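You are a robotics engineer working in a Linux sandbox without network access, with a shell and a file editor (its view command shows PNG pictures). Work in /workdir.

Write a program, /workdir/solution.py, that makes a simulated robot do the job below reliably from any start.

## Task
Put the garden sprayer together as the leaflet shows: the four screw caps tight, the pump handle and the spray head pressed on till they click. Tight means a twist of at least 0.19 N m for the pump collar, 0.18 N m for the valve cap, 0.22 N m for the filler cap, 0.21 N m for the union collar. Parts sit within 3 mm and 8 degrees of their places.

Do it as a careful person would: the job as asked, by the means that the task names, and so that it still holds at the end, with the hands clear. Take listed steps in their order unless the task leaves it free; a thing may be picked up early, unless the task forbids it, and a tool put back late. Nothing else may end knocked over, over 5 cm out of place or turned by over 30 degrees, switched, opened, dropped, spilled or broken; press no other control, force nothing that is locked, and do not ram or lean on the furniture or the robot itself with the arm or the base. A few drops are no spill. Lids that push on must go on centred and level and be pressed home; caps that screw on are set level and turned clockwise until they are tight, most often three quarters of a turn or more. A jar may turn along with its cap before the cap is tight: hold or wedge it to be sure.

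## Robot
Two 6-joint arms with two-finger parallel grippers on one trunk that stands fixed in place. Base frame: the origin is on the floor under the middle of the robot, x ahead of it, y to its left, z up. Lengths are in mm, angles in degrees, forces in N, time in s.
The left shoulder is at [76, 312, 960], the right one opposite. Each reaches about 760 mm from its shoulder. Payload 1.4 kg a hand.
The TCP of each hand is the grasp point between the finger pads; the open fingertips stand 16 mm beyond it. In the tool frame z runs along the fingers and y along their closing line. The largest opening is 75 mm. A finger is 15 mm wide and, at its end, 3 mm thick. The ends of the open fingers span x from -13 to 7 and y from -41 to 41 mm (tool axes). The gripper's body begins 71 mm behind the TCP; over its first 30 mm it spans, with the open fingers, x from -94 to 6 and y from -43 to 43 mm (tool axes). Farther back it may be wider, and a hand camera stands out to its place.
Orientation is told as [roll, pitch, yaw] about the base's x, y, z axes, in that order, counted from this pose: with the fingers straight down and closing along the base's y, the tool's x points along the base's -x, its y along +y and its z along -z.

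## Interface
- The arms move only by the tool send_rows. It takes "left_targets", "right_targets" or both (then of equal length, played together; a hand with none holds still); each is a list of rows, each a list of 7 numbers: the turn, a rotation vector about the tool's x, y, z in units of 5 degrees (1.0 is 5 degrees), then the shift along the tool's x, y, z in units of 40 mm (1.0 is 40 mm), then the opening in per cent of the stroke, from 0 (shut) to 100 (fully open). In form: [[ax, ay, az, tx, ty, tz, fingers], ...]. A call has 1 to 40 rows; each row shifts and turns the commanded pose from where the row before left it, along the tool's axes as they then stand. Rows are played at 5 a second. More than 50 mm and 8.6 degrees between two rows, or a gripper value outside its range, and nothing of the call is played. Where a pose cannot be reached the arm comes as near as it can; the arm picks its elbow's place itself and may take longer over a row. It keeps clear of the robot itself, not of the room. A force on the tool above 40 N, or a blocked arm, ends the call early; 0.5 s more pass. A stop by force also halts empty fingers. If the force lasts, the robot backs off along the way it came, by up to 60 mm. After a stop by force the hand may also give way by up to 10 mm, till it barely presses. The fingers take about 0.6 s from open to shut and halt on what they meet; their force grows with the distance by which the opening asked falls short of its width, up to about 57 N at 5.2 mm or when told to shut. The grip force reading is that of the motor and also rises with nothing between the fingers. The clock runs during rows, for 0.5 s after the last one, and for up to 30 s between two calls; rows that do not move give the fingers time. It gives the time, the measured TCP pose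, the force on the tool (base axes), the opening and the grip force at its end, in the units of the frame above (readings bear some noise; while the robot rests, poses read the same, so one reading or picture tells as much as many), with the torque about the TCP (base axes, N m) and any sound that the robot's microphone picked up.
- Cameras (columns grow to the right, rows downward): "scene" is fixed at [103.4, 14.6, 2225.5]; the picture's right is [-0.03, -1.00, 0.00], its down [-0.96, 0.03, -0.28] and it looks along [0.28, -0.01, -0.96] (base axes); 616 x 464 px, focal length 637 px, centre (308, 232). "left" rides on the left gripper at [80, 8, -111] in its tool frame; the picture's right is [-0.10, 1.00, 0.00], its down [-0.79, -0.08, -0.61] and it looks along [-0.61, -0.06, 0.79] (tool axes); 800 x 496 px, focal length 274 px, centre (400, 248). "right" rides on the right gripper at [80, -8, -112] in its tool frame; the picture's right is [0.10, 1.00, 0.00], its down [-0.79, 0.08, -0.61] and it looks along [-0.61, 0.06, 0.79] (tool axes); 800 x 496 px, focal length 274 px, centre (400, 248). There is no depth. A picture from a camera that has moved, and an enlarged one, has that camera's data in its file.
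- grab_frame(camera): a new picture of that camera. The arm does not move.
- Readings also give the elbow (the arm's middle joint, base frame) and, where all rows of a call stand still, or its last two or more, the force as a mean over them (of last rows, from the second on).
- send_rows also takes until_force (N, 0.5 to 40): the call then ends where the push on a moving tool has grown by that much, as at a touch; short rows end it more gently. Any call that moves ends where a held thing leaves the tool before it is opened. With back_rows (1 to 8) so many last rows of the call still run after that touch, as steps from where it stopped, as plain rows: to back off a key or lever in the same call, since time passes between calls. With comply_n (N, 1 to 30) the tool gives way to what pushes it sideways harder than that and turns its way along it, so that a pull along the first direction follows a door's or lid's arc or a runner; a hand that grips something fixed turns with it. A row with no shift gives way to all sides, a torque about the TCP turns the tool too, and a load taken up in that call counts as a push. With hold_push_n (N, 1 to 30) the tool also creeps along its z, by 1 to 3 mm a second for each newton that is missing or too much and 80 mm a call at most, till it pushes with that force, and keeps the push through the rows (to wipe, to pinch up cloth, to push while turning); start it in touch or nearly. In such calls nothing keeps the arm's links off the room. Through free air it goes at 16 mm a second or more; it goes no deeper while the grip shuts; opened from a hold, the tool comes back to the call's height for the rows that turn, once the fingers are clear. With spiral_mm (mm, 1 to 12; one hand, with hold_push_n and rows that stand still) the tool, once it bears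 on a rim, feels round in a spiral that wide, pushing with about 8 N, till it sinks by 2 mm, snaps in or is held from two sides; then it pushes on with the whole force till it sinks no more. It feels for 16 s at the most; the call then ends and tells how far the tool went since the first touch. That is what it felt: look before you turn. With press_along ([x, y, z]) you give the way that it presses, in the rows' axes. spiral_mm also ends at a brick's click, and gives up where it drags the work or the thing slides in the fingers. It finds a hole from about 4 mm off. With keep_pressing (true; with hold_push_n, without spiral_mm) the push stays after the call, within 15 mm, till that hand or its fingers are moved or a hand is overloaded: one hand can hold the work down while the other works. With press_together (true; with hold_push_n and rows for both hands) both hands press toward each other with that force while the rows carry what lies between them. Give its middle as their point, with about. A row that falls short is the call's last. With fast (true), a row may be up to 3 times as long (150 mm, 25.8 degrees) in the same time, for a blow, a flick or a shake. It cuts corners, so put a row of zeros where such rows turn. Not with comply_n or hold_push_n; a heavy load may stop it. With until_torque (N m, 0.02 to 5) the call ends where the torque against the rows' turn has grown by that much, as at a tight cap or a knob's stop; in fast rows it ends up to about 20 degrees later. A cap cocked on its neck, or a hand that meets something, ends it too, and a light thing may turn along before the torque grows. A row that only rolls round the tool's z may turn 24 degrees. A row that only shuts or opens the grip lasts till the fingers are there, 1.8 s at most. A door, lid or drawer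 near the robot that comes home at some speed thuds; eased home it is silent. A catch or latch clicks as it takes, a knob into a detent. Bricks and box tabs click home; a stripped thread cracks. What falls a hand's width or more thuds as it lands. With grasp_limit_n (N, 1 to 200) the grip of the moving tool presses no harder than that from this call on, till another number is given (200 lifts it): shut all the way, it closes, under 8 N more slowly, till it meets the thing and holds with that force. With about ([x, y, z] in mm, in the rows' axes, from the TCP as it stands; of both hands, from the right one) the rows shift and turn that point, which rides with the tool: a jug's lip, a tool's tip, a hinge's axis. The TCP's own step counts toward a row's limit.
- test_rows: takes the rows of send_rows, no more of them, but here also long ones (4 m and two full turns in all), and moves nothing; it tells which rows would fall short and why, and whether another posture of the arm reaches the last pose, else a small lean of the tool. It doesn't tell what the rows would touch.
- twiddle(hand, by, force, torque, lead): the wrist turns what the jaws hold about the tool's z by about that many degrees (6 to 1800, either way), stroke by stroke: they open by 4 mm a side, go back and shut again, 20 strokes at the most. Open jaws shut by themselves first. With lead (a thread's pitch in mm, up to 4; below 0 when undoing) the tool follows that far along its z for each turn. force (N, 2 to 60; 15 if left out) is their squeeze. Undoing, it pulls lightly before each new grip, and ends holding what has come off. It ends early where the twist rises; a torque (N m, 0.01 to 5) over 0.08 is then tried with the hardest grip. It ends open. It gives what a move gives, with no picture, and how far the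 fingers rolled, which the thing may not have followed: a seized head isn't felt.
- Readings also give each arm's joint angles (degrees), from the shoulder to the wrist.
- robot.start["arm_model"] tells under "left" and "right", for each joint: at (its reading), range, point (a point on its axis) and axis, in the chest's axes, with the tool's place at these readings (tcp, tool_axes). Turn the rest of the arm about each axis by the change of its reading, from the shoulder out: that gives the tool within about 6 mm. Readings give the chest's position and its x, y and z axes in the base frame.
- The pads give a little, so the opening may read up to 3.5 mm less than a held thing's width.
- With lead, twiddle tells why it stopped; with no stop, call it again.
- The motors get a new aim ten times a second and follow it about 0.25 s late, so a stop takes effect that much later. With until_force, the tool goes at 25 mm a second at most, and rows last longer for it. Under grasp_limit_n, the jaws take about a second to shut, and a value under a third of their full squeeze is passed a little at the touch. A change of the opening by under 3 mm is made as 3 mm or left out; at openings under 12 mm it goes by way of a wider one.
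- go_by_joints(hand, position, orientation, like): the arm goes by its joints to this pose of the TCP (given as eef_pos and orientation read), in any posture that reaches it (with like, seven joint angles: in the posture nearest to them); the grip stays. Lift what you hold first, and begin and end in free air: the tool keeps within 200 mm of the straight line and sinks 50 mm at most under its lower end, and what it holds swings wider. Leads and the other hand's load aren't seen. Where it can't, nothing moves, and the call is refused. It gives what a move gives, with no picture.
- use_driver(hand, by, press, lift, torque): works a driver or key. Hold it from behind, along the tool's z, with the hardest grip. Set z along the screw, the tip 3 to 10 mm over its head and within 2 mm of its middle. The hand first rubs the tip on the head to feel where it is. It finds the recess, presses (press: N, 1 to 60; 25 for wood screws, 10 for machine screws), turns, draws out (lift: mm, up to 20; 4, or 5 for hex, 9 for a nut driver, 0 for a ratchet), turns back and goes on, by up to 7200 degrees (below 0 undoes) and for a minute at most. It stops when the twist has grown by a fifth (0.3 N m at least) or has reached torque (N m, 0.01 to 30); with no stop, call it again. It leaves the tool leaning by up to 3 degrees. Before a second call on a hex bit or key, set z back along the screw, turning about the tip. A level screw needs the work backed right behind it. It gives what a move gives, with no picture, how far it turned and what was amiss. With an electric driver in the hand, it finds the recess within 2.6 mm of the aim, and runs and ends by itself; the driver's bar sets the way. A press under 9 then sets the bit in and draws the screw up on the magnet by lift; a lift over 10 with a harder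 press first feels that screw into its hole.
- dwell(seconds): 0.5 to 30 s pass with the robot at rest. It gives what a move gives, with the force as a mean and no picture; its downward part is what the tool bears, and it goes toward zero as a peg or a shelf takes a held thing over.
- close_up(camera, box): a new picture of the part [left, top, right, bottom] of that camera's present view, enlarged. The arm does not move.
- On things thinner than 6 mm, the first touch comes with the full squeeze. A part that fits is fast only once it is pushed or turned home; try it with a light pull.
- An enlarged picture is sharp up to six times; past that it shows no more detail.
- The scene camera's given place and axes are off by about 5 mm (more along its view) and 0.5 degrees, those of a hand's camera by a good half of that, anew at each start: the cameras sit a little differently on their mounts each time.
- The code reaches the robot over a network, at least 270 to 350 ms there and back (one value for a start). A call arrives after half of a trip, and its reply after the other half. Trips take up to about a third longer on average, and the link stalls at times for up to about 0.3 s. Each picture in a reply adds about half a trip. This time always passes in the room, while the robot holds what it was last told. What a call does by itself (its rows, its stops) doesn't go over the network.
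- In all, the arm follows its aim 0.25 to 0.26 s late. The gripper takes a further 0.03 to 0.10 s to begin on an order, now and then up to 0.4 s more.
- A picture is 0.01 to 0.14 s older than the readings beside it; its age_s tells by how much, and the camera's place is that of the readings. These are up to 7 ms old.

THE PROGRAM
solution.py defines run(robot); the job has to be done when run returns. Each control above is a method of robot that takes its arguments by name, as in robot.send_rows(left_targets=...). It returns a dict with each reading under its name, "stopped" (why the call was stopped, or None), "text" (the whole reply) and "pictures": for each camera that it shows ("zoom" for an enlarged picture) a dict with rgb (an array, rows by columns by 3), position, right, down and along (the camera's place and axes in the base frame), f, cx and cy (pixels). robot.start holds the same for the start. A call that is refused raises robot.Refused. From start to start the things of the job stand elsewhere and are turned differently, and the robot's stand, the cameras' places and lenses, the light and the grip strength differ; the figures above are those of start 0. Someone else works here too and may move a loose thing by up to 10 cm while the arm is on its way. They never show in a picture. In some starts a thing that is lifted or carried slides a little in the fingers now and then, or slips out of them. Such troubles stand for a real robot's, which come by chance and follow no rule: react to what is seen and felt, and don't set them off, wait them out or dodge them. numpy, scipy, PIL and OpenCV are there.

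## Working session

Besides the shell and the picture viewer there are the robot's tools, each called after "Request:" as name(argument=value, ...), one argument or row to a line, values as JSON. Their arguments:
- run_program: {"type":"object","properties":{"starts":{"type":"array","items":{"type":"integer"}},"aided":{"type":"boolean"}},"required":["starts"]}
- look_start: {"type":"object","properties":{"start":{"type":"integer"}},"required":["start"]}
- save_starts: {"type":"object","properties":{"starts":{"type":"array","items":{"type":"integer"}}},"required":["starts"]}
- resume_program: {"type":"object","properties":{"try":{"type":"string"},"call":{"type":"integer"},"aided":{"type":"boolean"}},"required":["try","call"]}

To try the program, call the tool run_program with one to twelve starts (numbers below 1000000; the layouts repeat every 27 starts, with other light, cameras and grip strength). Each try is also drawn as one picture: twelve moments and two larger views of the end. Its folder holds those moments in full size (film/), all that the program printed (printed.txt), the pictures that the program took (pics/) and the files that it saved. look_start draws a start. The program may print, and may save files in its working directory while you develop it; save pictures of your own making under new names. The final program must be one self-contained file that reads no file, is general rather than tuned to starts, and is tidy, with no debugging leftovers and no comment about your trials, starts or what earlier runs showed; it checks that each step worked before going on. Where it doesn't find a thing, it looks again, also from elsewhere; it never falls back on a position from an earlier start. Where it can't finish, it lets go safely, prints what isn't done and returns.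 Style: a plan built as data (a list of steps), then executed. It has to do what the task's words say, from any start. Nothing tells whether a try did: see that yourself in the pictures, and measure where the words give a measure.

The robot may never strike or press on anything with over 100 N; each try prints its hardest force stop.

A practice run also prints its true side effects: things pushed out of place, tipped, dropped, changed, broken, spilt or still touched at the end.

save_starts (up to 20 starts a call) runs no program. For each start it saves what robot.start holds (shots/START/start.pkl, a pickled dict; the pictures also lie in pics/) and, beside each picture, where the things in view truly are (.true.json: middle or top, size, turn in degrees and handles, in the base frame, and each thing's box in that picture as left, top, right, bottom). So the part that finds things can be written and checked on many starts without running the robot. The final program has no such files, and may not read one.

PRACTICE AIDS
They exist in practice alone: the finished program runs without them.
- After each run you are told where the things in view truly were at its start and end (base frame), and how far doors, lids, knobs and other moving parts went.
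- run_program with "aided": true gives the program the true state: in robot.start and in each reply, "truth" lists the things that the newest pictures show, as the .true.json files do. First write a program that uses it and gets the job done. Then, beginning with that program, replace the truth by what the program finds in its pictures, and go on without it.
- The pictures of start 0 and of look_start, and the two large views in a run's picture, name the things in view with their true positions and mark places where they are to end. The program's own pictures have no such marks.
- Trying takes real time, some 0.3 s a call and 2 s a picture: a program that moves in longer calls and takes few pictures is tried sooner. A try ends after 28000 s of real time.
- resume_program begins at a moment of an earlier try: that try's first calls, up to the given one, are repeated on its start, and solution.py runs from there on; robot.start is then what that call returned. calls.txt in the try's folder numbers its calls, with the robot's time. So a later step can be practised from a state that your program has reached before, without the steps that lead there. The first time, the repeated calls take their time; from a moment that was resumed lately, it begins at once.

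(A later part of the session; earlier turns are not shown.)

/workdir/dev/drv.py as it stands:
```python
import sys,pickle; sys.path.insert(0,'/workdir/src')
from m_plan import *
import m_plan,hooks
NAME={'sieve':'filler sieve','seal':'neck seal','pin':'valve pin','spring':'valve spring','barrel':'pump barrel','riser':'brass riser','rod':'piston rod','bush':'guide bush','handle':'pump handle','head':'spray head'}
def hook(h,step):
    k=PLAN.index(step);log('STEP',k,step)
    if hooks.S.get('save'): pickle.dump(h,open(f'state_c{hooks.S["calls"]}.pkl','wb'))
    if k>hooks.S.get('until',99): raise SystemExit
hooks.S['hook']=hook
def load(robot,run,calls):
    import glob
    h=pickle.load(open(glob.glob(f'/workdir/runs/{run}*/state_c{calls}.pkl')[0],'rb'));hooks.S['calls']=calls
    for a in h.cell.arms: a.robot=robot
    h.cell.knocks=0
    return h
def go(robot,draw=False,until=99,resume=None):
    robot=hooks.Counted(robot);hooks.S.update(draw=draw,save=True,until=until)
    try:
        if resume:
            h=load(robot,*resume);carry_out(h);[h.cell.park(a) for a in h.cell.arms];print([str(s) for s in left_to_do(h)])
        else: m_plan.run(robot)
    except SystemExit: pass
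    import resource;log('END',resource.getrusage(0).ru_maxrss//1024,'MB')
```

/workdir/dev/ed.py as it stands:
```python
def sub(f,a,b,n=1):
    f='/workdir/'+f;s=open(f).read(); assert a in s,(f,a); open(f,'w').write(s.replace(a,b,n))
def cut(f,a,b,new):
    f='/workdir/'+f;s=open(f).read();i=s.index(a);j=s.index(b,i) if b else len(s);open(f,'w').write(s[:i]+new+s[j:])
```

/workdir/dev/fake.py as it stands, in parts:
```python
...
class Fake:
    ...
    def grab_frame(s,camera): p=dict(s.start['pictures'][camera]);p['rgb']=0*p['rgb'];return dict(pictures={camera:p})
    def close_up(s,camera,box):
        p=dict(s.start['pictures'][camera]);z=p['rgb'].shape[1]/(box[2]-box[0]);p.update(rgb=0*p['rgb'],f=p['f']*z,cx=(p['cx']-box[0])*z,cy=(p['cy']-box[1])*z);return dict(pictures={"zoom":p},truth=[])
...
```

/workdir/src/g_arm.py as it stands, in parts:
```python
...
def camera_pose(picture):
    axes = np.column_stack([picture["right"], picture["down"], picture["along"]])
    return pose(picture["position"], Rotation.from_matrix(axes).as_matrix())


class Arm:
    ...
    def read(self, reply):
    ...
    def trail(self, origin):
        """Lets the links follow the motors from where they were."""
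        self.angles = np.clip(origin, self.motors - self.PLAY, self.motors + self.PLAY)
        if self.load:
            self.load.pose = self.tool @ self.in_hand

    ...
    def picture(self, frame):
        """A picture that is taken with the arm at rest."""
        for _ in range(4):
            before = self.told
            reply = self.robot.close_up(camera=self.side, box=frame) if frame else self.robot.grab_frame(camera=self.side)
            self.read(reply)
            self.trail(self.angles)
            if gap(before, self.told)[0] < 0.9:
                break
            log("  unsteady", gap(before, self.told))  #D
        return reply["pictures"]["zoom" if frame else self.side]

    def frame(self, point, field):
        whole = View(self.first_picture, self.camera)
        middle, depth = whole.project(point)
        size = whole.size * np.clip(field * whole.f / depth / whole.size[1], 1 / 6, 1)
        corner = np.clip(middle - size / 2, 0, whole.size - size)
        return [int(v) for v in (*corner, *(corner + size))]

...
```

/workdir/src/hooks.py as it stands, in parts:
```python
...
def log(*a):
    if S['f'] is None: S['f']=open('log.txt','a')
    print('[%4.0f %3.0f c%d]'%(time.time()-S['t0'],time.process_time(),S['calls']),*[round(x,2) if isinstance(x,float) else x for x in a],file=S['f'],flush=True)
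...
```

Request:
run_program(
  starts=[108,112,113,118,125,126,127,129,131,132],
)

```text
start 108: the program crashed; ended at 21 s after 6 calls; force stops 0; side effects: none; picture: runs/032_start108/film.png
truly, at the start (base frame, mm): neck seal middle [575.0, 109.0, 768.0], turned 79.0 degrees; pump barrel middle [739.0, 223.0, 808.0], turned 123.0 degrees; piston rod middle [660.0, 162.0, 832.0], turned -90.0 degrees; guide bush middle [502.0, 232.0, 770.0], turned 33.0 degrees; valve pin middle [418.0, 203.0, 786.0], turned 91.0 degrees; valve spring middle [450.0, 159.0, 772.0], turned 0.0 degrees; filler sieve middle [485.0, -95.0, 783.0], turned -20.0 degrees; dip tube middle [660.0, -223.0, 811.0], turned -90.0 degrees; brass riser middle [482.0, -204.0, 793.0], turned 161.0 degrees; pump collar middle [588.0, 219.0, 783.0], turned 137.0 degrees; pump handle middle [416.0, 310.0, 768.0], turned -24.0 degrees; valve cap middle [497.0, 161.0, 775.0], turned 3.0 degrees; filler cap middle [390.0, -270.0, 774.0], turned 97.0 degrees; union collar middle [396.0, -9.0, 778.0], turned 110.0 degrees; spray head middle [574.0, -357.0, 768.0], turned 132.0 degrees; sprayer tank middle [600.0, -33.0, 809.0], turned -90.0 degrees
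truly, at the end (base frame, mm): neck seal middle [575.0, 109.0, 768.0], turned 79.0 degrees; pump barrel middle [739.0, 223.0, 808.0], turned 123.0 degrees; piston rod middle [660.0, 162.0, 832.0], turned -90.0 degrees; guide bush middle [502.0, 232.0, 770.0], turned 33.0 degrees; valve pin middle [418.0, 203.0, 786.0], turned 91.0 degrees; valve spring middle [450.0, 159.0, 772.0], turned 0.0 degrees; filler sieve middle [485.0, -95.0, 783.0], turned -20.0 degrees; dip tube middle [660.0, -223.0, 811.0], turned -90.0 degrees; brass riser middle [482.0, -204.0, 793.0], turned 161.0 degrees; pump handle middle [416.0, 310.0, 768.0], turned -24.0 degrees; valve cap middle [497.0, 161.0, 775.0], turned 3.0 degrees; filler cap middle [390.0, -270.0, 774.0], turned 97.0 degrees; union collar middle [396.0, -9.0, 778.0], turned 110.0 degrees; spray head middle [574.0, -357.0, 768.0], turned 132.0 degrees; sprayer tank middle [600.0, -33.0, 809.0], turned -90.0 degrees; garden sprayer board middle [645.0, -33.0, 773.0], turned -90.0 degrees
Traceback (most recent call last):
  File "solution.py", line 3, in run
    def run(robot): go(robot,draw=True)
                    ~~^^^^^^^^^^^^^^^^^
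  File "/workdir/dev/drv.py", line 21, in go
    else: m_plan.run(robot)
          ~~~~~~~~~~^^^^^^^
  File "/workdir/src/m_plan.py", line 73, in run
    hands.prepare()
    ~~~~~~~~~~~~~^^
  File "/workdir/src/k_skill.py", line 28, in prepare
    views += cell.calibrate(arm)
             ~~~~~~~~~~~~~~^^^^^
  File "/workdir/src/h_cell.py", line 278, in calibrate
    self.find_fingers(arm)
    ~~~~~~~~~~~~~~~~~^^^^^
  File "/workdir/src/h_cell.py", line 305, in find_fingers
    view = arm.look(apply(arm.tool, [0, 0, -15]), 110)
  File "/workdir/src/g_arm.py", line 336, in look
    picture = self.picture(None if point is None else self.frame(point, field))
  File "/workdir/src/g_arm.py", line 320, in picture
    self.read(reply)
    ~~~~~~~~~^^^^^^^
  File "/workdir/src/g_arm.py", line 55, in read
    turn = Rotation.from_euler("xyz", mine("orientation"), degrees=True).as_matrix()
                                      ~~~~^^^^^^^^^^^^^^^
  File "/workdir/src/g_arm.py", line 54, in mine
    return np.array(reply[f"{self.side}_{name}"], float)
                    ~~~~~^^^^^^^^^^^^^^^^^^^^^^^
KeyError: 'left_orientation'

start 112: the program crashed; ended at 22 s after 6 calls; force stops 0; side effects: none; picture: runs/032_start112/film.png
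truly, at the start (base frame, mm): neck seal middle [434.0, 192.0, 766.0], turned 82.0 degrees; pump barrel middle [544.0, 30.0, 808.0], turned 101.0 degrees; piston rod middle [610.0, 62.0, 832.0], turned -90.0 degrees; guide bush middle [367.0, -79.0, 770.0], turned -63.0 degrees; valve pin middle [367.0, -29.0, 786.0], turned -15.0 degrees; valve spring middle [392.0, 13.0, 772.0], turned 10.0 degrees; filler sieve middle [374.0, -238.0, 783.0], turned -114.0 degrees; dip tube middle [610.0, -323.0, 811.0], turned -90.0 degrees; brass riser middle [555.0, -284.0, 793.0], turned -98.0 degrees; pump collar middle [525.0, 132.0, 783.0], turned -90.0 degrees; pump handle middle [359.0, 72.0, 777.0], turned -54.0 degrees; valve cap middle [350.0, 136.0, 775.0], turned 92.0 degrees; filler cap middle [348.0, -296.0, 774.0], turned 91.0 degrees; union collar middle [436.0, -294.0, 778.0], turned 75.0 degrees; spray head middle [465.0, -451.0, 770.0], turned 111.0 degrees; sprayer tank middle [550.0, -133.0, 809.0], turned -90.0 degrees
truly, at the end (base frame, mm): neck seal middle [434.0, 192.0, 766.0], turned 82.0 degrees; pump barrel middle [544.0, 30.0, 808.0], turned 101.0 degrees; piston rod middle [610.0, 62.0, 832.0], turned -90.0 degrees; guide bush middle [367.0, -79.0, 770.0], turned -63.0 degrees; valve pin middle [367.0, -29.0, 786.0], turned -15.0 degrees; valve spring middle [392.0, 13.0, 772.0], turned 10.0 degrees; filler sieve middle [374.0, -238.0, 783.0], turned -114.0 degrees; dip tube middle [610.0, -323.0, 811.0], turned -90.0 degrees; brass riser middle [555.0, -284.0, 793.0], turned -98.0 degrees; pump collar middle [525.0, 132.0, 783.0], turned -90.0 degrees; pump handle middle [359.0, 72.0, 777.0], turned -54.0 degrees; valve cap middle [350.0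, 136.0, 775.0], turned 92.0 degrees; filler cap middle [348.0, -296.0, 774.0], turned 91.0 degrees; union collar middle [436.0, -294.0, 778.0], turned 75.0 degrees; spray head middle [465.0, -451.0, 770.0], turned 111.0 degrees; sprayer tank middle [550.0, -133.0, 809.0], turned -90.0 degrees
Traceback (most recent call last):
  File "solution.py", line 3, in run
    def run(robot): go(robot,draw=True)
                    ~~^^^^^^^^^^^^^^^^^
  File "/workdir/dev/drv.py", line 21, in go
    else: m_plan.run(robot)
          ~~~~~~~~~~^^^^^^^
  File "/workdir/src/m_plan.py", line 73, in run
    hands.prepare()
    ~~~~~~~~~~~~~^^
  File "/workdir/src/k_skill.py", line 28, in prepare
    views += cell.calibrate(arm)
             ~~~~~~~~~~~~~~^^^^^
  File "/workdir/src/h_cell.py", line 278, in calibrate
    self.find_fingers(arm)
    ~~~~~~~~~~~~~~~~~^^^^^
  File "/workdir/src/h_cell.py", line 305, in find_fingers
    view = arm.look(apply(arm.tool, [0, 0, -15]), 110)
  File "/workdir/src/g_arm.py", line 336, in look
    picture = self.picture(None if point is None else self.frame(point, field))
  File "/workdir/src/g_arm.py", line 320, in picture
    self.read(reply)
    ~~~~~~~~~^^^^^^^
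  File "/workdir/src/g_arm.py", line 55, in read
    turn = Rotation.from_euler("xyz", mine("orientation"), degrees=True).as_matrix()
                                      ~~~~^^^^^^^^^^^^^^^
  File "/workdir/src/g_arm.py", line 54, in mine
    return np.array(reply[f"{self.side}_{name}"], float)
                    ~~~~~^^^^^^^^^^^^^^^^^^^^^^^
KeyError: 'left_orientation'

start 113: the program crashed; ended at 21 s after 6 calls; force stops 0; side effects: none; picture: runs/032_start113/film.png
truly, at the start (base frame, mm): neck seal middle [350.0, 226.0, 768.0], turned -20.0 degrees; pump barrel middle [618.0, 334.0, 769.0], turned 170.0 degrees; piston rod middle [610.0, 162.0, 832.0], turned -90.0 degrees; guide bush middle [688.0, 229.0, 770.0], turned 161.0 degrees; valve pin middle [376.0, 6.0, 786.0], turned 15.0 degrees; valve spring middle [397.0, 185.0, 772.0], turned 108.0 degrees; filler sieve middle [353.0, -112.0, 783.0], turned -104.0 degrees; dip tube middle [610.0, -223.0, 811.0], turned -90.0 degrees; brass riser middle [591.0, -406.0, 758.0], turned -174.0 degrees; pump collar middle [502.0, 136.0, 783.0], turned 14.0 degrees; pump handle middle [442.0, 263.0, 777.0], turned -130.0 degrees; valve cap middle [449.0, 35.0, 775.0], turned 176.0 degrees; filler cap middle [556.0, -247.0, 774.0], turned 32.0 degrees; union collar middle [409.0, -124.0, 778.0], turned -150.0 degrees; spray head middle [416.0, -290.0, 773.0], turned 141.0 degrees; green tube middle [431.0, -634.0, 754.0]
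truly, at the end (base frame, mm): neck seal middle [350.0, 226.0, 768.0], turned -20.0 degrees; pump barrel middle [618.0, 334.0, 769.0], turned 170.0 degrees; piston rod middle [610.0, 162.0, 832.0], turned -90.0 degrees; guide bush middle [688.0, 229.0, 770.0], turned 161.0 degrees; valve pin middle [376.0, 6.0, 786.0], turned 15.0 degrees; valve spring middle [397.0, 185.0, 772.0], turned 108.0 degrees; filler sieve middle [353.0, -112.0, 783.0], turned -104.0 degrees; dip tube middle [610.0, -223.0, 811.0], turned -90.0 degrees; brass riser middle [591.0, -406.0, 758.0], turned -174.0 degrees; pump collar middle [502.0, 136.0, 783.0], turned 14.0 degrees; pump handle middle [442.0, 263.0, 777.0], turned -130.0 degrees; valve cap middle [449.0, 35.0, 775.0], turned 176.0 degrees; filler cap middle [556.0, -247.0, 774.0], turned 32.0 degrees; union collar middle [409.0, -124.0, 778.0], turned -150.0 degrees; spray head middle [416.0, -290.0, 773.0], turned 141.0 degrees; sprayer tank middle [550.0, -33.0, 809.0], turned -90.0 degrees
Traceback (most recent call last):
  File "solution.py", line 3, in run
    def run(robot): go(robot,draw=True)
                    ~~^^^^^^^^^^^^^^^^^
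  File "/workdir/dev/drv.py", line 21, in go
    else: m_plan.run(robot)
          ~~~~~~~~~~^^^^^^^
  File "/workdir/src/m_plan.py", line 73, in run
    hands.prepare()
    ~~~~~~~~~~~~~^^
  File "/workdir/src/k_skill.py", line 28, in prepare
    views += cell.calibrate(arm)
             ~~~~~~~~~~~~~~^^^^^
  File "/workdir/src/h_cell.py", line 278, in calibrate
    self.find_fingers(arm)
    ~~~~~~~~~~~~~~~~~^^^^^
  File "/workdir/src/h_cell.py", line 305, in find_fingers
    view = arm.look(apply(arm.tool, [0, 0, -15]), 110)
  File "/workdir/src/g_arm.py", line 336, in look
    picture = self.picture(None if point is None else self.frame(point, field))
  File "/workdir/src/g_arm.py", line 320, in picture
    self.read(reply)
    ~~~~~~~~~^^^^^^^
  File "/workdir/src/g_arm.py", line 55, in read
    turn = Rotation.from_euler("xyz", mine("orientation"), degrees=True).as_matrix()
                                      ~~~~^^^^^^^^^^^^^^^
  File "/workdir/src/g_arm.py", line 54, in mine
    return np.array(reply[f"{self.side}_{name}"], float)
                    ~~~~~^^^^^^^^^^^^^^^^^^^^^^^
KeyError: 'left_orientation'

start 118: the program crashed; ended at 19 s after 6 calls; force stops 0; side effects: none; picture: runs/032_start118/film.png
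truly, at the start (base frame, mm): neck seal middle [279.0, 81.0, 766.0], turned -97.0 degrees; pump barrel middle [622.0, 331.0, 808.0], turned -157.0 degrees; piston rod middle [560.0, 212.0, 832.0], turned -90.0 degrees; guide bush middle [403.0, 162.0, 770.0], turned -100.0 degrees; valve pin middle [485.0, 150.0, 786.0], turned -140.0 degrees; valve spring middle [278.0, 249.0, 760.0], turned 68.0 degrees; filler sieve middle [469.0, -203.0, 783.0], turned -118.0 degrees; dip tube middle [560.0, -173.0, 811.0], turned -90.0 degrees; brass riser middle [444.0, -284.0, 793.0], turned 73.0 degrees; pump collar middle [383.0, 350.0, 780.0], turned -167.0 degrees; pump handle middle [360.0, 270.0, 777.0], turned -7.0 degrees; valve cap middle [345.0, 192.0, 775.0], turned -90.0 degrees; filler cap middle [357.0, -267.0, 774.0], turned 89.0 degrees; union collar middle [453.0, -123.0, 778.0], turned 131.0 degrees; spray head middle [530.0, -312.0, 769.0], turned 167.0 degrees; green tube middle [381.0, -584.0, 754.0]
truly, at the end (base frame, mm): neck seal middle [279.0, 81.0, 766.0], turned -97.0 degrees; pump barrel middle [622.0, 331.0, 808.0], turned -157.0 degrees; piston rod middle [560.0, 212.0, 832.0], turned -90.0 degrees; guide bush middle [403.0, 162.0, 770.0], turned -100.0 degrees; valve pin middle [485.0, 150.0, 786.0], turned -140.0 degrees; valve spring middle [278.0, 249.0, 760.0], turned 68.0 degrees; filler sieve middle [469.0, -203.0, 783.0], turned -118.0 degrees; dip tube middle [560.0, -173.0, 811.0], turned -90.0 degrees; brass riser middle [444.0, -284.0, 793.0], turned 73.0 degrees; pump collar middle [383.0, 350.0, 780.0], turned -167.0 degrees; pump handle middle [360.0, 270.0, 777.0], turned -7.0 degrees; valve cap middle [345.0, 192.0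, 775.0], turned -90.0 degrees; filler cap middle [357.0, -267.0, 774.0], turned 89.0 degrees; union collar middle [453.0, -123.0, 778.0], turned 131.0 degrees; spray head middle [530.0, -312.0, 769.0], turned 167.0 degrees; sprayer tank middle [500.0, 17.0, 809.0], turned -90.0 degrees
Traceback (most recent call last):
  File "solution.py", line 3, in run
    def run(robot): go(robot,draw=True)
                    ~~^^^^^^^^^^^^^^^^^
  File "/workdir/dev/drv.py", line 21, in go
    else: m_plan.run(robot)
          ~~~~~~~~~~^^^^^^^
  File "/workdir/src/m_plan.py", line 73, in run
    hands.prepare()
    ~~~~~~~~~~~~~^^
  File "/workdir/src/k_skill.py", line 28, in prepare
    views += cell.calibrate(arm)
             ~~~~~~~~~~~~~~^^^^^
  File "/workdir/src/h_cell.py", line 278, in calibrate
    self.find_fingers(arm)
    ~~~~~~~~~~~~~~~~~^^^^^
  File "/workdir/src/h_cell.py", line 305, in find_fingers
    view = arm.look(apply(arm.tool, [0, 0, -15]), 110)
  File "/workdir/src/g_arm.py", line 336, in look
    picture = self.picture(None if point is None else self.frame(point, field))
  File "/workdir/src/g_arm.py", line 320, in picture
    self.read(reply)
    ~~~~~~~~~^^^^^^^
  File "/workdir/src/g_arm.py", line 55, in read
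    turn = Rotation.from_euler("xyz", mine("orientation"), degrees=True).as_matrix()
                                      ~~~~^^^^^^^^^^^^^^^
  File "/workdir/src/g_arm.py", line 54, in mine
    return np.array(reply[f"{self.side}_{name}"], float)
                    ~~~~~^^^^^^^^^^^^^^^^^^^^^^^
KeyError: 'left_orientation'

start 125: the program crashed; ended at 21 s after 6 calls; force stops 0; side effects: none; picture: runs/032_start125/film.png
truly, at the start (base frame, mm): neck seal middle [446.0, 72.0, 768.0], turned -153.0 degrees; pump barrel middle [587.0, 290.0, 770.0], turned 2.0 degrees; piston rod middle [560.0, 112.0, 832.0], turned -90.0 degrees; guide bush middle [331.0, 211.0, 770.0], turned -141.0 degrees; valve pin middle [393.0, 5.0, 786.0], turned 111.0 degrees; valve spring middle [278.0, -95.0, 760.0], turned -40.0 degrees; filler sieve middle [322.0, -88.0, 783.0], turned 67.0 degrees; dip tube middle [560.0, -273.0, 811.0], turned -90.0 degrees; brass riser middle [608.0, -388.0, 793.0], turned 176.0 degrees; pump collar middle [417.0, 250.0, 780.0], turned 33.0 degrees; pump handle middle [311.0, 147.0, 777.0], turned 82.0 degrees; valve cap middle [291.0, -16.0, 775.0], turned -17.0 degrees; filler cap middle [434.0, -311.0, 774.0], turned 101.0 degrees; union collar middle [301.0, -186.0, 778.0], turned -77.0 degrees; spray head middle [326.0, -336.0, 773.0], turned -46.0 degrees; sprayer tank middle [500.0, -83.0, 809.0], turned -90.0 degrees
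truly, at the end (base frame, mm): neck seal middle [446.0, 72.0, 768.0], turned -153.0 degrees; pump barrel middle [587.0, 290.0, 770.0], turned 2.0 degrees; piston rod middle [560.0, 112.0, 832.0], turned -90.0 degrees; guide bush middle [331.0, 211.0, 770.0], turned -141.0 degrees; valve pin middle [393.0, 5.0, 786.0], turned 111.0 degrees; valve spring middle [278.0, -95.0, 760.0], turned -40.0 degrees; filler sieve middle [322.0, -88.0, 783.0], turned 67.0 degrees; dip tube middle [560.0, -273.0, 811.0], turned -90.0 degrees; brass riser middle [608.0, -388.0, 793.0], turned 176.0 degrees; pump collar middle [417.0, 250.0, 780.0], turned 33.0 degrees; pump handle middle [311.0, 147.0, 777.0], turned 82.0 degrees; valve cap middle [291.0, -16.0, 775.0], turned -17.0 degrees; filler cap middle [434.0, -311.0, 774.0], turned 101.0 degrees; union collar middle [301.0, -186.0, 778.0], turned -77.0 degrees; spray head middle [326.0, -336.0, 773.0], turned -46.0 degrees; sprayer tank middle [500.0, -83.0, 809.0], turned -90.0 degrees
Traceback (most recent call last):
  File "solution.py", line 3, in run
    def run(robot): go(robot,draw=True)
                    ~~^^^^^^^^^^^^^^^^^
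  File "/workdir/dev/drv.py", line 21, in go
    else: m_plan.run(robot)
          ~~~~~~~~~~^^^^^^^
  File "/workdir/src/m_plan.py", line 73, in run
    hands.prepare()
    ~~~~~~~~~~~~~^^
  File "/workdir/src/k_skill.py", line 28, in prepare
    views += cell.calibrate(arm)
             ~~~~~~~~~~~~~~^^^^^
  File "/workdir/src/h_cell.py", line 278, in calibrate
    self.find_fingers(arm)
    ~~~~~~~~~~~~~~~~~^^^^^
  File "/workdir/src/h_cell.py", line 305, in find_fingers
    view = arm.look(apply(arm.tool, [0, 0, -15]), 110)
  File "/workdir/src/g_arm.py", line 336, in look
    picture = self.picture(None if point is None else self.frame(point, field))
  File "/workdir/src/g_arm.py", line 320, in picture
    self.read(reply)
    ~~~~~~~~~^^^^^^^
  File "/workdir/src/g_arm.py", line 55, in read
    turn = Rotation.from_euler("xyz", mine("orientation"), degrees=True).as_matrix()
                                      ~~~~^^^^^^^^^^^^^^^
  File "/workdir/src/g_arm.py", line 54, in mine
    return np.array(reply[f"{self.side}_{name}"], float)
                    ~~~~~^^^^^^^^^^^^^^^^^^^^^^^
KeyError: 'left_orientation'

start 126: the program crashed; ended at 20 s after 6 calls; force stops 0; side effects: none; picture: runs/032_start126/film.png
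truly, at the start (base frame, mm): neck seal middle [392.0, 92.0, 768.0], turned -82.0 degrees; pump barrel middle [660.0, 282.0, 808.0], turned -90.0 degrees; piston rod middle [660.0, 212.0, 832.0], turned -90.0 degrees; guide bush middle [544.0, 163.0, 770.0], turned 146.0 degrees; valve pin middle [594.0, 153.0, 786.0], turned 107.0 degrees; valve spring middle [654.0, 344.0, 761.0], turned -65.0 degrees; filler sieve middle [395.0, -233.0, 783.0], turned 92.0 degrees; dip tube middle [660.0, -173.0, 811.0], turned -90.0 degrees; brass riser middle [494.0, -215.0, 793.0], turned -101.0 degrees; pump collar middle [527.0, 350.0, 780.0], turned 39.0 degrees; pump handle middle [393.0, 204.0, 777.0], turned 178.0 degrees; valve cap middle [439.0, 276.0, 775.0], turned -147.0 degrees; filler cap middle [415.0, -78.0, 774.0], turned -164.0 degrees; union collar middle [604.0, -160.0, 778.0], turned 54.0 degrees; spray head middle [559.0, -303.0, 768.0], turned -50.0 degrees; green tube middle [481.0, -584.0, 754.0]
truly, at the end (base frame, mm): neck seal middle [392.0, 92.0, 768.0], turned -82.0 degrees; pump barrel middle [660.0, 282.0, 808.0], turned -90.0 degrees; piston rod middle [660.0, 212.0, 832.0], turned -90.0 degrees; guide bush middle [544.0, 163.0, 770.0], turned 146.0 degrees; valve pin middle [594.0, 153.0, 786.0], turned 107.0 degrees; filler sieve middle [395.0, -233.0, 783.0], turned 92.0 degrees; dip tube middle [660.0, -173.0, 811.0], turned -90.0 degrees; brass riser middle [494.0, -215.0, 793.0], turned -101.0 degrees; pump collar middle [527.0, 350.0, 780.0], turned 39.0 degrees; pump handle middle [393.0, 204.0, 777.0], turned 178.0 degrees; valve cap middle [439.0, 276.0, 775.0], turned -147.0 degrees; filler cap middle [415.0, -78.0, 774.0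], turned -164.0 degrees; union collar middle [604.0, -160.0, 778.0], turned 54.0 degrees; spray head middle [559.0, -303.0, 768.0], turned -50.0 degrees; sprayer tank middle [600.0, 17.0, 809.0], turned -90.0 degrees; garden sprayer board middle [645.0, 17.0, 773.0], turned -90.0 degrees
Traceback (most recent call last):
  File "solution.py", line 3, in run
    def run(robot): go(robot,draw=True)
                    ~~^^^^^^^^^^^^^^^^^
  File "/workdir/dev/drv.py", line 21, in go
    else: m_plan.run(robot)
          ~~~~~~~~~~^^^^^^^
  File "/workdir/src/m_plan.py", line 73, in run
    hands.prepare()
    ~~~~~~~~~~~~~^^
  File "/workdir/src/k_skill.py", line 28, in prepare
    views += cell.calibrate(arm)
             ~~~~~~~~~~~~~~^^^^^
  File "/workdir/src/h_cell.py", line 278, in calibrate
    self.find_fingers(arm)
    ~~~~~~~~~~~~~~~~~^^^^^
  File "/workdir/src/h_cell.py", line 305, in find_fingers
    view = arm.look(apply(arm.tool, [0, 0, -15]), 110)
  File "/workdir/src/g_arm.py", line 336, in look
    picture = self.picture(None if point is None else self.frame(point, field))
  File "/workdir/src/g_arm.py", line 320, in picture
    self.read(reply)
    ~~~~~~~~~^^^^^^^
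  File "/workdir/src/g_arm.py", line 55, in read
    turn = Rotation.from_euler("xyz", mine("orientation"), degrees=True).as_matrix()
                                      ~~~~^^^^^^^^^^^^^^^
  File "/workdir/src/g_arm.py", line 54, in mine
    return np.array(reply[f"{self.side}_{name}"], float)
                    ~~~~~^^^^^^^^^^^^^^^^^^^^^^^
KeyError: 'left_orientation'

start 127: the program crashed; ended at 22 s after 6 calls; force stops 0; side effects: none; picture: runs/032_start127/film.png
truly, at the start (base frame, mm): neck seal middle [465.0, 47.0, 768.0], turned -90.0 degrees; pump barrel middle [677.0, 169.0, 808.0], turned 144.0 degrees; piston rod middle [610.0, 62.0, 832.0], turned -90.0 degrees; guide bush middle [347.0, 141.0, 770.0], turned 121.0 degrees; valve pin middle [380.0, -92.0, 786.0], turned 177.0 degrees; valve spring middle [448.0, -30.0, 772.0], turned -153.0 degrees; filler sieve middle [451.0, -282.0, 783.0], turned -41.0 degrees; dip tube middle [610.0, -323.0, 811.0], turned -90.0 degrees; brass riser middle [534.0, -319.0, 793.0], turned 131.0 degrees; pump collar middle [525.0, 132.0, 783.0], turned -90.0 degrees; pump handle middle [426.0, 257.0, 765.0], turned -45.0 degrees; valve cap middle [553.0, 21.0, 775.0], turned -4.0 degrees; filler cap middle [413.0, -345.0, 774.0], turned 89.0 degrees; union collar middle [339.0, -366.0, 778.0], turned -25.0 degrees; spray head middle [514.0, -398.0, 773.0], turned -31.0 degrees; sprayer tank middle [550.0, -133.0, 809.0], turned -90.0 degrees
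truly, at the end (base frame, mm): neck seal middle [465.0, 47.0, 768.0], turned -90.0 degrees; pump barrel middle [677.0, 169.0, 808.0], turned 144.0 degrees; piston rod middle [610.0, 62.0, 832.0], turned -90.0 degrees; guide bush middle [347.0, 141.0, 770.0], turned 121.0 degrees; valve pin middle [380.0, -92.0, 786.0], turned 177.0 degrees; valve spring middle [448.0, -30.0, 772.0], turned -153.0 degrees; filler sieve middle [451.0, -282.0, 783.0], turned -41.0 degrees; dip tube middle [610.0, -323.0, 811.0], turned -90.0 degrees; brass riser middle [534.0, -319.0, 793.0], turned 131.0 degrees; pump collar middle [525.0, 132.0, 783.0], turned -90.0 degrees; pump handle middle [426.0, 257.0, 765.0], turned -45.0 degrees; valve cap middle [553.0, 21.0, 775.0], turned -4.0 degrees; filler cap middle [413.0, -345.0, 774.0], turned 89.0 degrees; union collar middle [339.0, -366.0, 778.0], turned -25.0 degrees; spray head middle [514.0, -398.0, 773.0], turned -31.0 degrees; sprayer tank middle [550.0, -133.0, 809.0], turned -90.0 degrees
Traceback (most recent call last):
  File "solution.py", line 3, in run
    def run(robot): go(robot,draw=True)
                    ~~^^^^^^^^^^^^^^^^^
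  File "/workdir/dev/drv.py", line 21, in go
    else: m_plan.run(robot)
          ~~~~~~~~~~^^^^^^^
  File "/workdir/src/m_plan.py", line 73, in run
    hands.prepare()
    ~~~~~~~~~~~~~^^
  File "/workdir/src/k_skill.py", line 28, in prepare
    views += cell.calibrate(arm)
             ~~~~~~~~~~~~~~^^^^^
  File "/workdir/src/h_cell.py", line 278, in calibrate
    self.find_fingers(arm)
    ~~~~~~~~~~~~~~~~~^^^^^
  File "/workdir/src/h_cell.py", line 305, in find_fingers
    view = arm.look(apply(arm.tool, [0, 0, -15]), 110)
  File "/workdir/src/g_arm.py", line 336, in look
    picture = self.picture(None if point is None else self.frame(point, field))
  File "/workdir/src/g_arm.py", line 320, in picture
    self.read(reply)
    ~~~~~~~~~^^^^^^^
  File "/workdir/src/g_arm.py", line 55, in read
    turn = Rotation.from_euler("xyz", mine("orientation"), degrees=True).as_matrix()
                                      ~~~~^^^^^^^^^^^^^^^
  File "/workdir/src/g_arm.py", line 54, in mine
    return np.array(reply[f"{self.side}_{name}"], float)
                    ~~~~~^^^^^^^^^^^^^^^^^^^^^^^
KeyError: 'left_orientation'

start 129: the program crashed; ended at 23 s after 6 calls; force stops 0; side effects: none; picture: runs/032_start129/film.png
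truly, at the start (base frame, mm): neck seal middle [346.0, 149.0, 768.0], turned -86.0 degrees; pump barrel middle [642.0, 236.0, 770.0], turned 178.0 degrees; piston rod middle [610.0, 62.0, 832.0], turned -90.0 degrees; guide bush middle [443.0, 182.0, 770.0], turned -44.0 degrees; valve pin middle [534.0, -5.0, 786.0], turned 11.0 degrees; valve spring middle [403.0, 51.0, 772.0], turned -24.0 degrees; filler sieve middle [384.0, -153.0, 783.0], turned 168.0 degrees; dip tube middle [610.0, -323.0, 811.0], turned -90.0 degrees; brass riser middle [440.0, -395.0, 793.0], turned 152.0 degrees; pump collar middle [506.0, 89.0, 783.0], turned -121.0 degrees; pump handle middle [353.0, -80.0, 777.0], turned -163.0 degrees; valve cap middle [346.0, 38.0, 775.0], turned 43.0 degrees; filler cap middle [375.0, -224.0, 774.0], turned 127.0 degrees; union collar middle [446.0, -121.0, 778.0], turned 114.0 degrees; spray head middle [536.0, -466.0, 767.0], turned 147.0 degrees; sprayer tank middle [550.0, -133.0, 809.0], turned -90.0 degrees
truly, at the end (base frame, mm): neck seal middle [346.0, 149.0, 768.0], turned -86.0 degrees; pump barrel middle [642.0, 236.0, 770.0], turned 178.0 degrees; piston rod middle [610.0, 62.0, 832.0], turned -90.0 degrees; guide bush middle [443.0, 182.0, 770.0], turned -44.0 degrees; valve spring middle [403.0, 51.0, 772.0], turned -24.0 degrees; filler sieve middle [384.0, -153.0, 783.0], turned 168.0 degrees; dip tube middle [610.0, -323.0, 811.0], turned -90.0 degrees; brass riser middle [440.0, -395.0, 793.0], turned 152.0 degrees; pump collar middle [506.0, 89.0, 783.0], turned -121.0 degrees; pump handle middle [353.0, -80.0, 777.0], turned -163.0 degrees; valve cap middle [346.0, 38.0, 775.0], turned 43.0 degrees; filler cap middle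 [375.0, -224.0, 774.0], turned 127.0 degrees; union collar middle [446.0, -121.0, 778.0], turned 114.0 degrees; spray head middle [536.0, -466.0, 767.0], turned 147.0 degrees; sprayer tank middle [550.0, -133.0, 809.0], turned -90.0 degrees; garden sprayer board middle [595.0, -133.0, 773.0], turned -90.0 degrees
Traceback (most recent call last):
  File "solution.py", line 3, in run
    def run(robot): go(robot,draw=True)
                    ~~^^^^^^^^^^^^^^^^^
  File "/workdir/dev/drv.py", line 21, in go
    else: m_plan.run(robot)
          ~~~~~~~~~~^^^^^^^
  File "/workdir/src/m_plan.py", line 73, in run
    hands.prepare()
    ~~~~~~~~~~~~~^^
  File "/workdir/src/k_skill.py", line 28, in prepare
    views += cell.calibrate(arm)
             ~~~~~~~~~~~~~~^^^^^
  File "/workdir/src/h_cell.py", line 278, in calibrate
    self.find_fingers(arm)
    ~~~~~~~~~~~~~~~~~^^^^^
  File "/workdir/src/h_cell.py", line 305, in find_fingers
    view = arm.look(apply(arm.tool, [0, 0, -15]), 110)
  File "/workdir/src/g_arm.py", line 336, in look
    picture = self.picture(None if point is None else self.frame(point, field))
  File "/workdir/src/g_arm.py", line 320, in picture
    self.read(reply)
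    ~~~~~~~~~^^^^^^^
  File "/workdir/src/g_arm.py", line 55, in read
    turn = Rotation.from_euler("xyz", mine("orientation"), degrees=True).as_matrix()
                                      ~~~~^^^^^^^^^^^^^^^
  File "/workdir/src/g_arm.py", line 54, in mine
    return np.array(reply[f"{self.side}_{name}"], float)
                    ~~~~~^^^^^^^^^^^^^^^^^^^^^^^
KeyError: 'left_orientation'

start 131: the program crashed; ended at 19 s after 6 calls; force stops 0; side effects: none; picture: runs/032_start131/film.png
truly, at the start (base frame, mm): neck seal middle [289.0, 202.0, 768.0], turned -76.0 degrees; pump barrel middle [608.0, 298.0, 808.0], turned 22.0 degrees; piston rod middle [560.0, 212.0, 832.0], turned -90.0 degrees; guide bush middle [531.0, 158.0, 770.0], turned 175.0 degrees; valve pin middle [390.0, 248.0, 786.0], turned 153.0 degrees; valve spring middle [278.0, 97.0, 760.0], turned -167.0 degrees; filler sieve middle [306.0, -103.0, 783.0], turned 4.0 degrees; dip tube middle [560.0, -173.0, 811.0], turned -90.0 degrees; brass riser middle [555.0, -360.0, 758.0], turned 153.0 degrees; pump collar middle [477.0, 321.0, 783.0], turned -19.0 degrees; pump handle middle [341.0, 280.0, 777.0], turned 99.0 degrees; valve cap middle [386.0, 58.0, 775.0], turned -115.0 degrees; filler cap middle [424.0, -297.0, 774.0], turned -19.0 degrees; union collar middle [401.0, -238.0, 778.0], turned -177.0 degrees; spray head middle [613.0, -324.0, 767.0], turned -23.0 degrees; green tube middle [381.0, -584.0, 754.0]
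truly, at the end (base frame, mm): neck seal middle [289.0, 202.0, 768.0], turned -76.0 degrees; pump barrel middle [608.0, 298.0, 808.0], turned 22.0 degrees; piston rod middle [560.0, 212.0, 832.0], turned -90.0 degrees; guide bush middle [531.0, 158.0, 770.0], turned 175.0 degrees; valve pin middle [390.0, 248.0, 786.0], turned 153.0 degrees; valve spring middle [278.0, 97.0, 760.0], turned -167.0 degrees; filler sieve middle [306.0, -103.0, 783.0], turned 4.0 degrees; dip tube middle [560.0, -173.0, 811.0], turned -90.0 degrees; brass riser middle [555.0, -360.0, 758.0], turned 153.0 degrees; pump collar middle [477.0, 321.0, 783.0], turned -19.0 degrees; pump handle middle [341.0, 280.0, 777.0], turned 99.0 degrees; valve cap middle [386.0, 58.0, 775.0], turned -115.0 degrees; filler cap middle [424.0, -297.0, 774.0], turned -19.0 degrees; union collar middle [401.0, -238.0, 778.0], turned -177.0 degrees; spray head middle [613.0, -324.0, 767.0], turned -23.0 degrees; sprayer tank middle [500.0, 17.0, 809.0], turned -90.0 degrees
Traceback (most recent call last):
  File "solution.py", line 3, in run
    def run(robot): go(robot,draw=True)
                    ~~^^^^^^^^^^^^^^^^^
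  File "/workdir/dev/drv.py", line 21, in go
    else: m_plan.run(robot)
          ~~~~~~~~~~^^^^^^^
  File "/workdir/src/m_plan.py", line 73, in run
    hands.prepare()
    ~~~~~~~~~~~~~^^
  File "/workdir/src/k_skill.py", line 28, in prepare
    views += cell.calibrate(arm)
             ~~~~~~~~~~~~~~^^^^^
  File "/workdir/src/h_cell.py", line 278, in calibrate
    self.find_fingers(arm)
    ~~~~~~~~~~~~~~~~~^^^^^
  File "/workdir/src/h_cell.py", line 305, in find_fingers
    view = arm.look(apply(arm.tool, [0, 0, -15]), 110)
  File "/workdir/src/g_arm.py", line 336, in look
    picture = self.picture(None if point is None else self.frame(point, field))
  File "/workdir/src/g_arm.py", line 320, in picture
    self.read(reply)
    ~~~~~~~~~^^^^^^^
  File "/workdir/src/g_arm.py", line 55, in read
    turn = Rotation.from_euler("xyz", mine("orientation"), degrees=True).as_matrix()
                                      ~~~~^^^^^^^^^^^^^^^
  File "/workdir/src/g_arm.py", line 54, in mine
    return np.array(reply[f"{self.side}_{name}"], float)
                    ~~~~~^^^^^^^^^^^^^^^^^^^^^^^
KeyError: 'left_orientation'

start 132: the program crashed; ended at 20 s after 6 calls; force stops 0; side effects: none; picture: runs/032_start132/film.png
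truly, at the start (base frame, mm): neck seal middle [512.0, 164.0, 768.0], turned -63.0 degrees; pump barrel middle [656.0, 295.0, 808.0], turned 113.0 degrees; piston rod middle [610.0, 212.0, 832.0], turned -90.0 degrees; guide bush middle [359.0, 73.0, 770.0], turned -149.0 degrees; valve pin middle [525.0, 380.0, 755.0], turned 30.0 degrees; valve spring middle [358.0, 130.0, 772.0], turned -19.0 degrees; filler sieve middle [547.0, -194.0, 783.0], turned 173.0 degrees; dip tube middle [610.0, -173.0, 811.0], turned -90.0 degrees; brass riser middle [459.0, -178.0, 793.0], turned 120.0 degrees; pump collar middle [493.0, 261.0, 783.0], turned 61.0 degrees; pump handle middle [382.0, 268.0, 777.0], turned -70.0 degrees; valve cap middle [347.0, 175.0, 775.0], turned 168.0 degrees; filler cap middle [402.0, -5.0, 774.0], turned -142.0 degrees; union collar middle [499.0, -128.0, 778.0], turned 86.0 degrees; spray head middle [550.0, -304.0, 767.0], turned 58.0 degrees; green tube middle [431.0, -584.0, 754.0]
truly, at the end (base frame, mm): neck seal middle [512.0, 164.0, 768.0], turned -63.0 degrees; pump barrel middle [656.0, 295.0, 808.0], turned 113.0 degrees; piston rod middle [610.0, 212.0, 832.0], turned -90.0 degrees; guide bush middle [359.0, 73.0, 770.0], turned -149.0 degrees; valve pin middle [525.0, 380.0, 755.0], turned 30.0 degrees; valve spring middle [358.0, 130.0, 772.0], turned -19.0 degrees; filler sieve middle [547.0, -194.0, 783.0], turned 173.0 degrees; dip tube middle [610.0, -173.0, 811.0], turned -90.0 degrees; brass riser middle [459.0, -178.0, 793.0], turned 120.0 degrees; pump collar middle [493.0, 261.0, 783.0], turned 61.0 degrees; pump handle middle [382.0, 268.0, 777.0], turned -70.0 degrees; valve cap middle [347.0, 175.0, 775.0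], turned 168.0 degrees; filler cap middle [402.0, -5.0, 774.0], turned -142.0 degrees; union collar middle [499.0, -128.0, 778.0], turned 86.0 degrees; spray head middle [550.0, -304.0, 767.0], turned 58.0 degrees; sprayer tank middle [550.0, 17.0, 809.0], turned -90.0 degrees
Traceback (most recent call last):
  File "solution.py", line 3, in run
    def run(robot): go(robot,draw=True)
                    ~~^^^^^^^^^^^^^^^^^
  File "/workdir/dev/drv.py", line 21, in go
    else: m_plan.run(robot)
          ~~~~~~~~~~^^^^^^^
  File "/workdir/src/m_plan.py", line 73, in run
    hands.prepare()
    ~~~~~~~~~~~~~^^
  File "/workdir/src/k_skill.py", line 28, in prepare
    views += cell.calibrate(arm)
             ~~~~~~~~~~~~~~^^^^^
  File "/workdir/src/h_cell.py", line 278, in calibrate
    self.find_fingers(arm)
    ~~~~~~~~~~~~~~~~~^^^^^
  File "/workdir/src/h_cell.py", line 305, in find_fingers
    view = arm.look(apply(arm.tool, [0, 0, -15]), 110)
  File "/workdir/src/g_arm.py", line 336, in look
    picture = self.picture(None if point is None else self.frame(point, field))
  File "/workdir/src/g_arm.py", line 320, in picture
    self.read(reply)
    ~~~~~~~~~^^^^^^^
  File "/workdir/src/g_arm.py", line 55, in read
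    turn = Rotation.from_euler("xyz", mine("orientation"), degrees=True).as_matrix()
                                      ~~~~^^^^^^^^^^^^^^^
  File "/workdir/src/g_arm.py", line 54, in mine
    return np.array(reply[f"{self.side}_{name}"], float)
                    ~~~~~^^^^^^^^^^^^^^^^^^^^^^^
KeyError: 'left_orientation'
```

```bash
cd /workdir/dev; python - <<'E'
from ed import *
cut('src/g_arm.py','        for _ in range(4):\n            before = self.told','    def frame(self','''        for _ in range(4):
            reply = self.robot.close_up(camera=self.side, box=frame) if frame else self.robot.grab_frame(camera=self.side)
            picture = reply["pictures"]["zoom" if frame else self.side]
            if gap(camera_pose(picture), self.told @ self.calibration.given_mount)[0] < 1.2:
                break
            log("  unsteady", gap(camera_pose(picture), self.told @ self.calibration.given_mount))  #D
            self.read(self.robot.dwell(seconds=0.5))
            self.trail(self.angles)
        return picture

''')
E
cd ..; rm -rf runs/032*; cat > solution.py <<'E'
import sys; sys.path.insert(0,'/workdir/dev')
from drv import go
def run(robot): go(robot,draw=True,until=4)
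E
```

```text
(no output)
```

Request:
run_program(
  starts=[120],
)

```text
start 120: the program ran to its end; ended at 606 s after 319 calls; force stops 0; side effects: none; picture: runs/033_start120/film.png
truly, at the start (base frame, mm): neck seal middle [351.0, 75.0, 768.0], turned 114.0 degrees; pump barrel middle [671.0, 69.0, 808.0], turned 91.0 degrees; piston rod middle [610.0, 12.0, 832.0], turned -90.0 degrees; guide bush middle [487.0, -32.0, 770.0], turned -43.0 degrees; valve pin middle [340.0, -105.0, 786.0], turned -40.0 degrees; valve spring middle [408.0, 36.0, 772.0], turned 33.0 degrees; filler sieve middle [340.0, -214.0, 783.0], turned 64.0 degrees; dip tube middle [610.0, -373.0, 811.0], turned -90.0 degrees; brass riser middle [540.0, -484.0, 793.0], turned -117.0 degrees; pump collar middle [525.0, 133.0, 783.0], turned -1.0 degrees; pump handle middle [520.0, 58.0, 777.0], turned -134.0 degrees; valve cap middle [560.0, -46.0, 775.0], turned 4.0 degrees; filler cap middle [536.0, -422.0, 774.0], turned -147.0 degrees; union collar middle [665.0, -439.0, 778.0], turned -136.0 degrees; spray head middle [351.0, -428.0, 773.0], turned -99.0 degrees; sprayer tank middle [550.0, -183.0, 809.0], turned -90.0 degrees
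truly, at the end (base frame, mm): neck seal middle [551.0, -183.0, 858.0], turned 67.0 degrees; pump barrel middle [671.0, 69.0, 808.0], turned 91.0 degrees; piston rod middle [610.0, 12.0, 832.0], turned -90.0 degrees; guide bush middle [487.0, -32.0, 770.0], turned -43.0 degrees; valve pin middle [592.0, -107.0, 864.0], turned -53.0 degrees; valve spring middle [591.0, -106.0, 856.0], turned 2.0 degrees; filler sieve middle [520.0, -107.0, 840.0], turned 55.0 degrees; dip tube middle [551.0, -259.0, 818.0], turned -69.0 degrees; brass riser middle [540.0, -484.0, 793.0], turned -117.0 degrees; pump collar middle [525.0, 133.0, 783.0], turned -1.0 degrees; pump handle middle [520.0, 58.0, 777.0], turned -134.0 degrees; valve cap middle [560.0, -46.0, 775.0], turned 4.0 degrees; filler cap middle [536.0, -422.0, 774.0], turned -147.0 degrees; union collar middle [665.0, -439.0, 778.0], turned -136.0 degrees; spray head middle [351.0, -428.0, 773.0], turned -99.0 degrees; sprayer tank middle [551.0, -183.0, 809.0], turned -90.0 degrees
```

```bash
cd /workdir; grep -c unsteady runs/033*/log.txt; grep "unsteady\|STEP\|END" runs/033*/log.txt | cut -c1-100 | head -20; sed -i 's/,until=4//' solution.py
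```

```text
46
[  31   9 c17]   unsteady (1.5678295071676702, 0.150990856843403)
[  32  10 c19]   unsteady (1.2629928001173332, 0.10165478996638365)
[  60  14 c38]   unsteady (1.3405673067002808, 0.09063306411471206)
[  61  14 c40]   unsteady (1.3020882159793636, 0.07381633754848498)
[  62  14 c42]   unsteady (1.2145062601375005, 0.05954219814637321)
[  63  14 c44]   unsteady (1.2508165241078262, 0.049902970951982206)
[  65  14 c46]   unsteady (1.2556721058917493, 0.043279976393896594)
[  66  14 c48]   unsteady (1.3405673067003296, 0.0407964968514204)
[  67  14 c50]   unsteady (1.2556721058917493, 0.039552093801033306)
[  73  15 c57]   unsteady (1.2156392691142501, 0.08630905865878795)
[  74  15 c59]   unsteady (1.2946452838716882, 0.12093654677303034)
[  75  15 c61]   unsteady (1.3605823228153018, 0.11800724697464948)
[  77  15 c63]   unsteady (1.2702354536885287, 0.11667775100501077)
[  78  15 c65]   unsteady (1.2702354536885287, 0.11571199663317928)
[  79  15 c67]   unsteady (1.234440018382017, 0.1176803012337603)
[  80  15 c69]   unsteady (1.350606016415387, 0.12055772299428948)
[  81  15 c71]   unsteady (1.3272257940280754, 0.12426620909582974)
[ 153  54 c100]   unsteady (1.290005824920751, 0.10622722403930861)
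[ 156  54 c104]   unsteady (1.6593134145231125, 0.27964830134153373)
[ 157  54 c106]   unsteady (1.5732274645113808, 0.09990292896466983)
```

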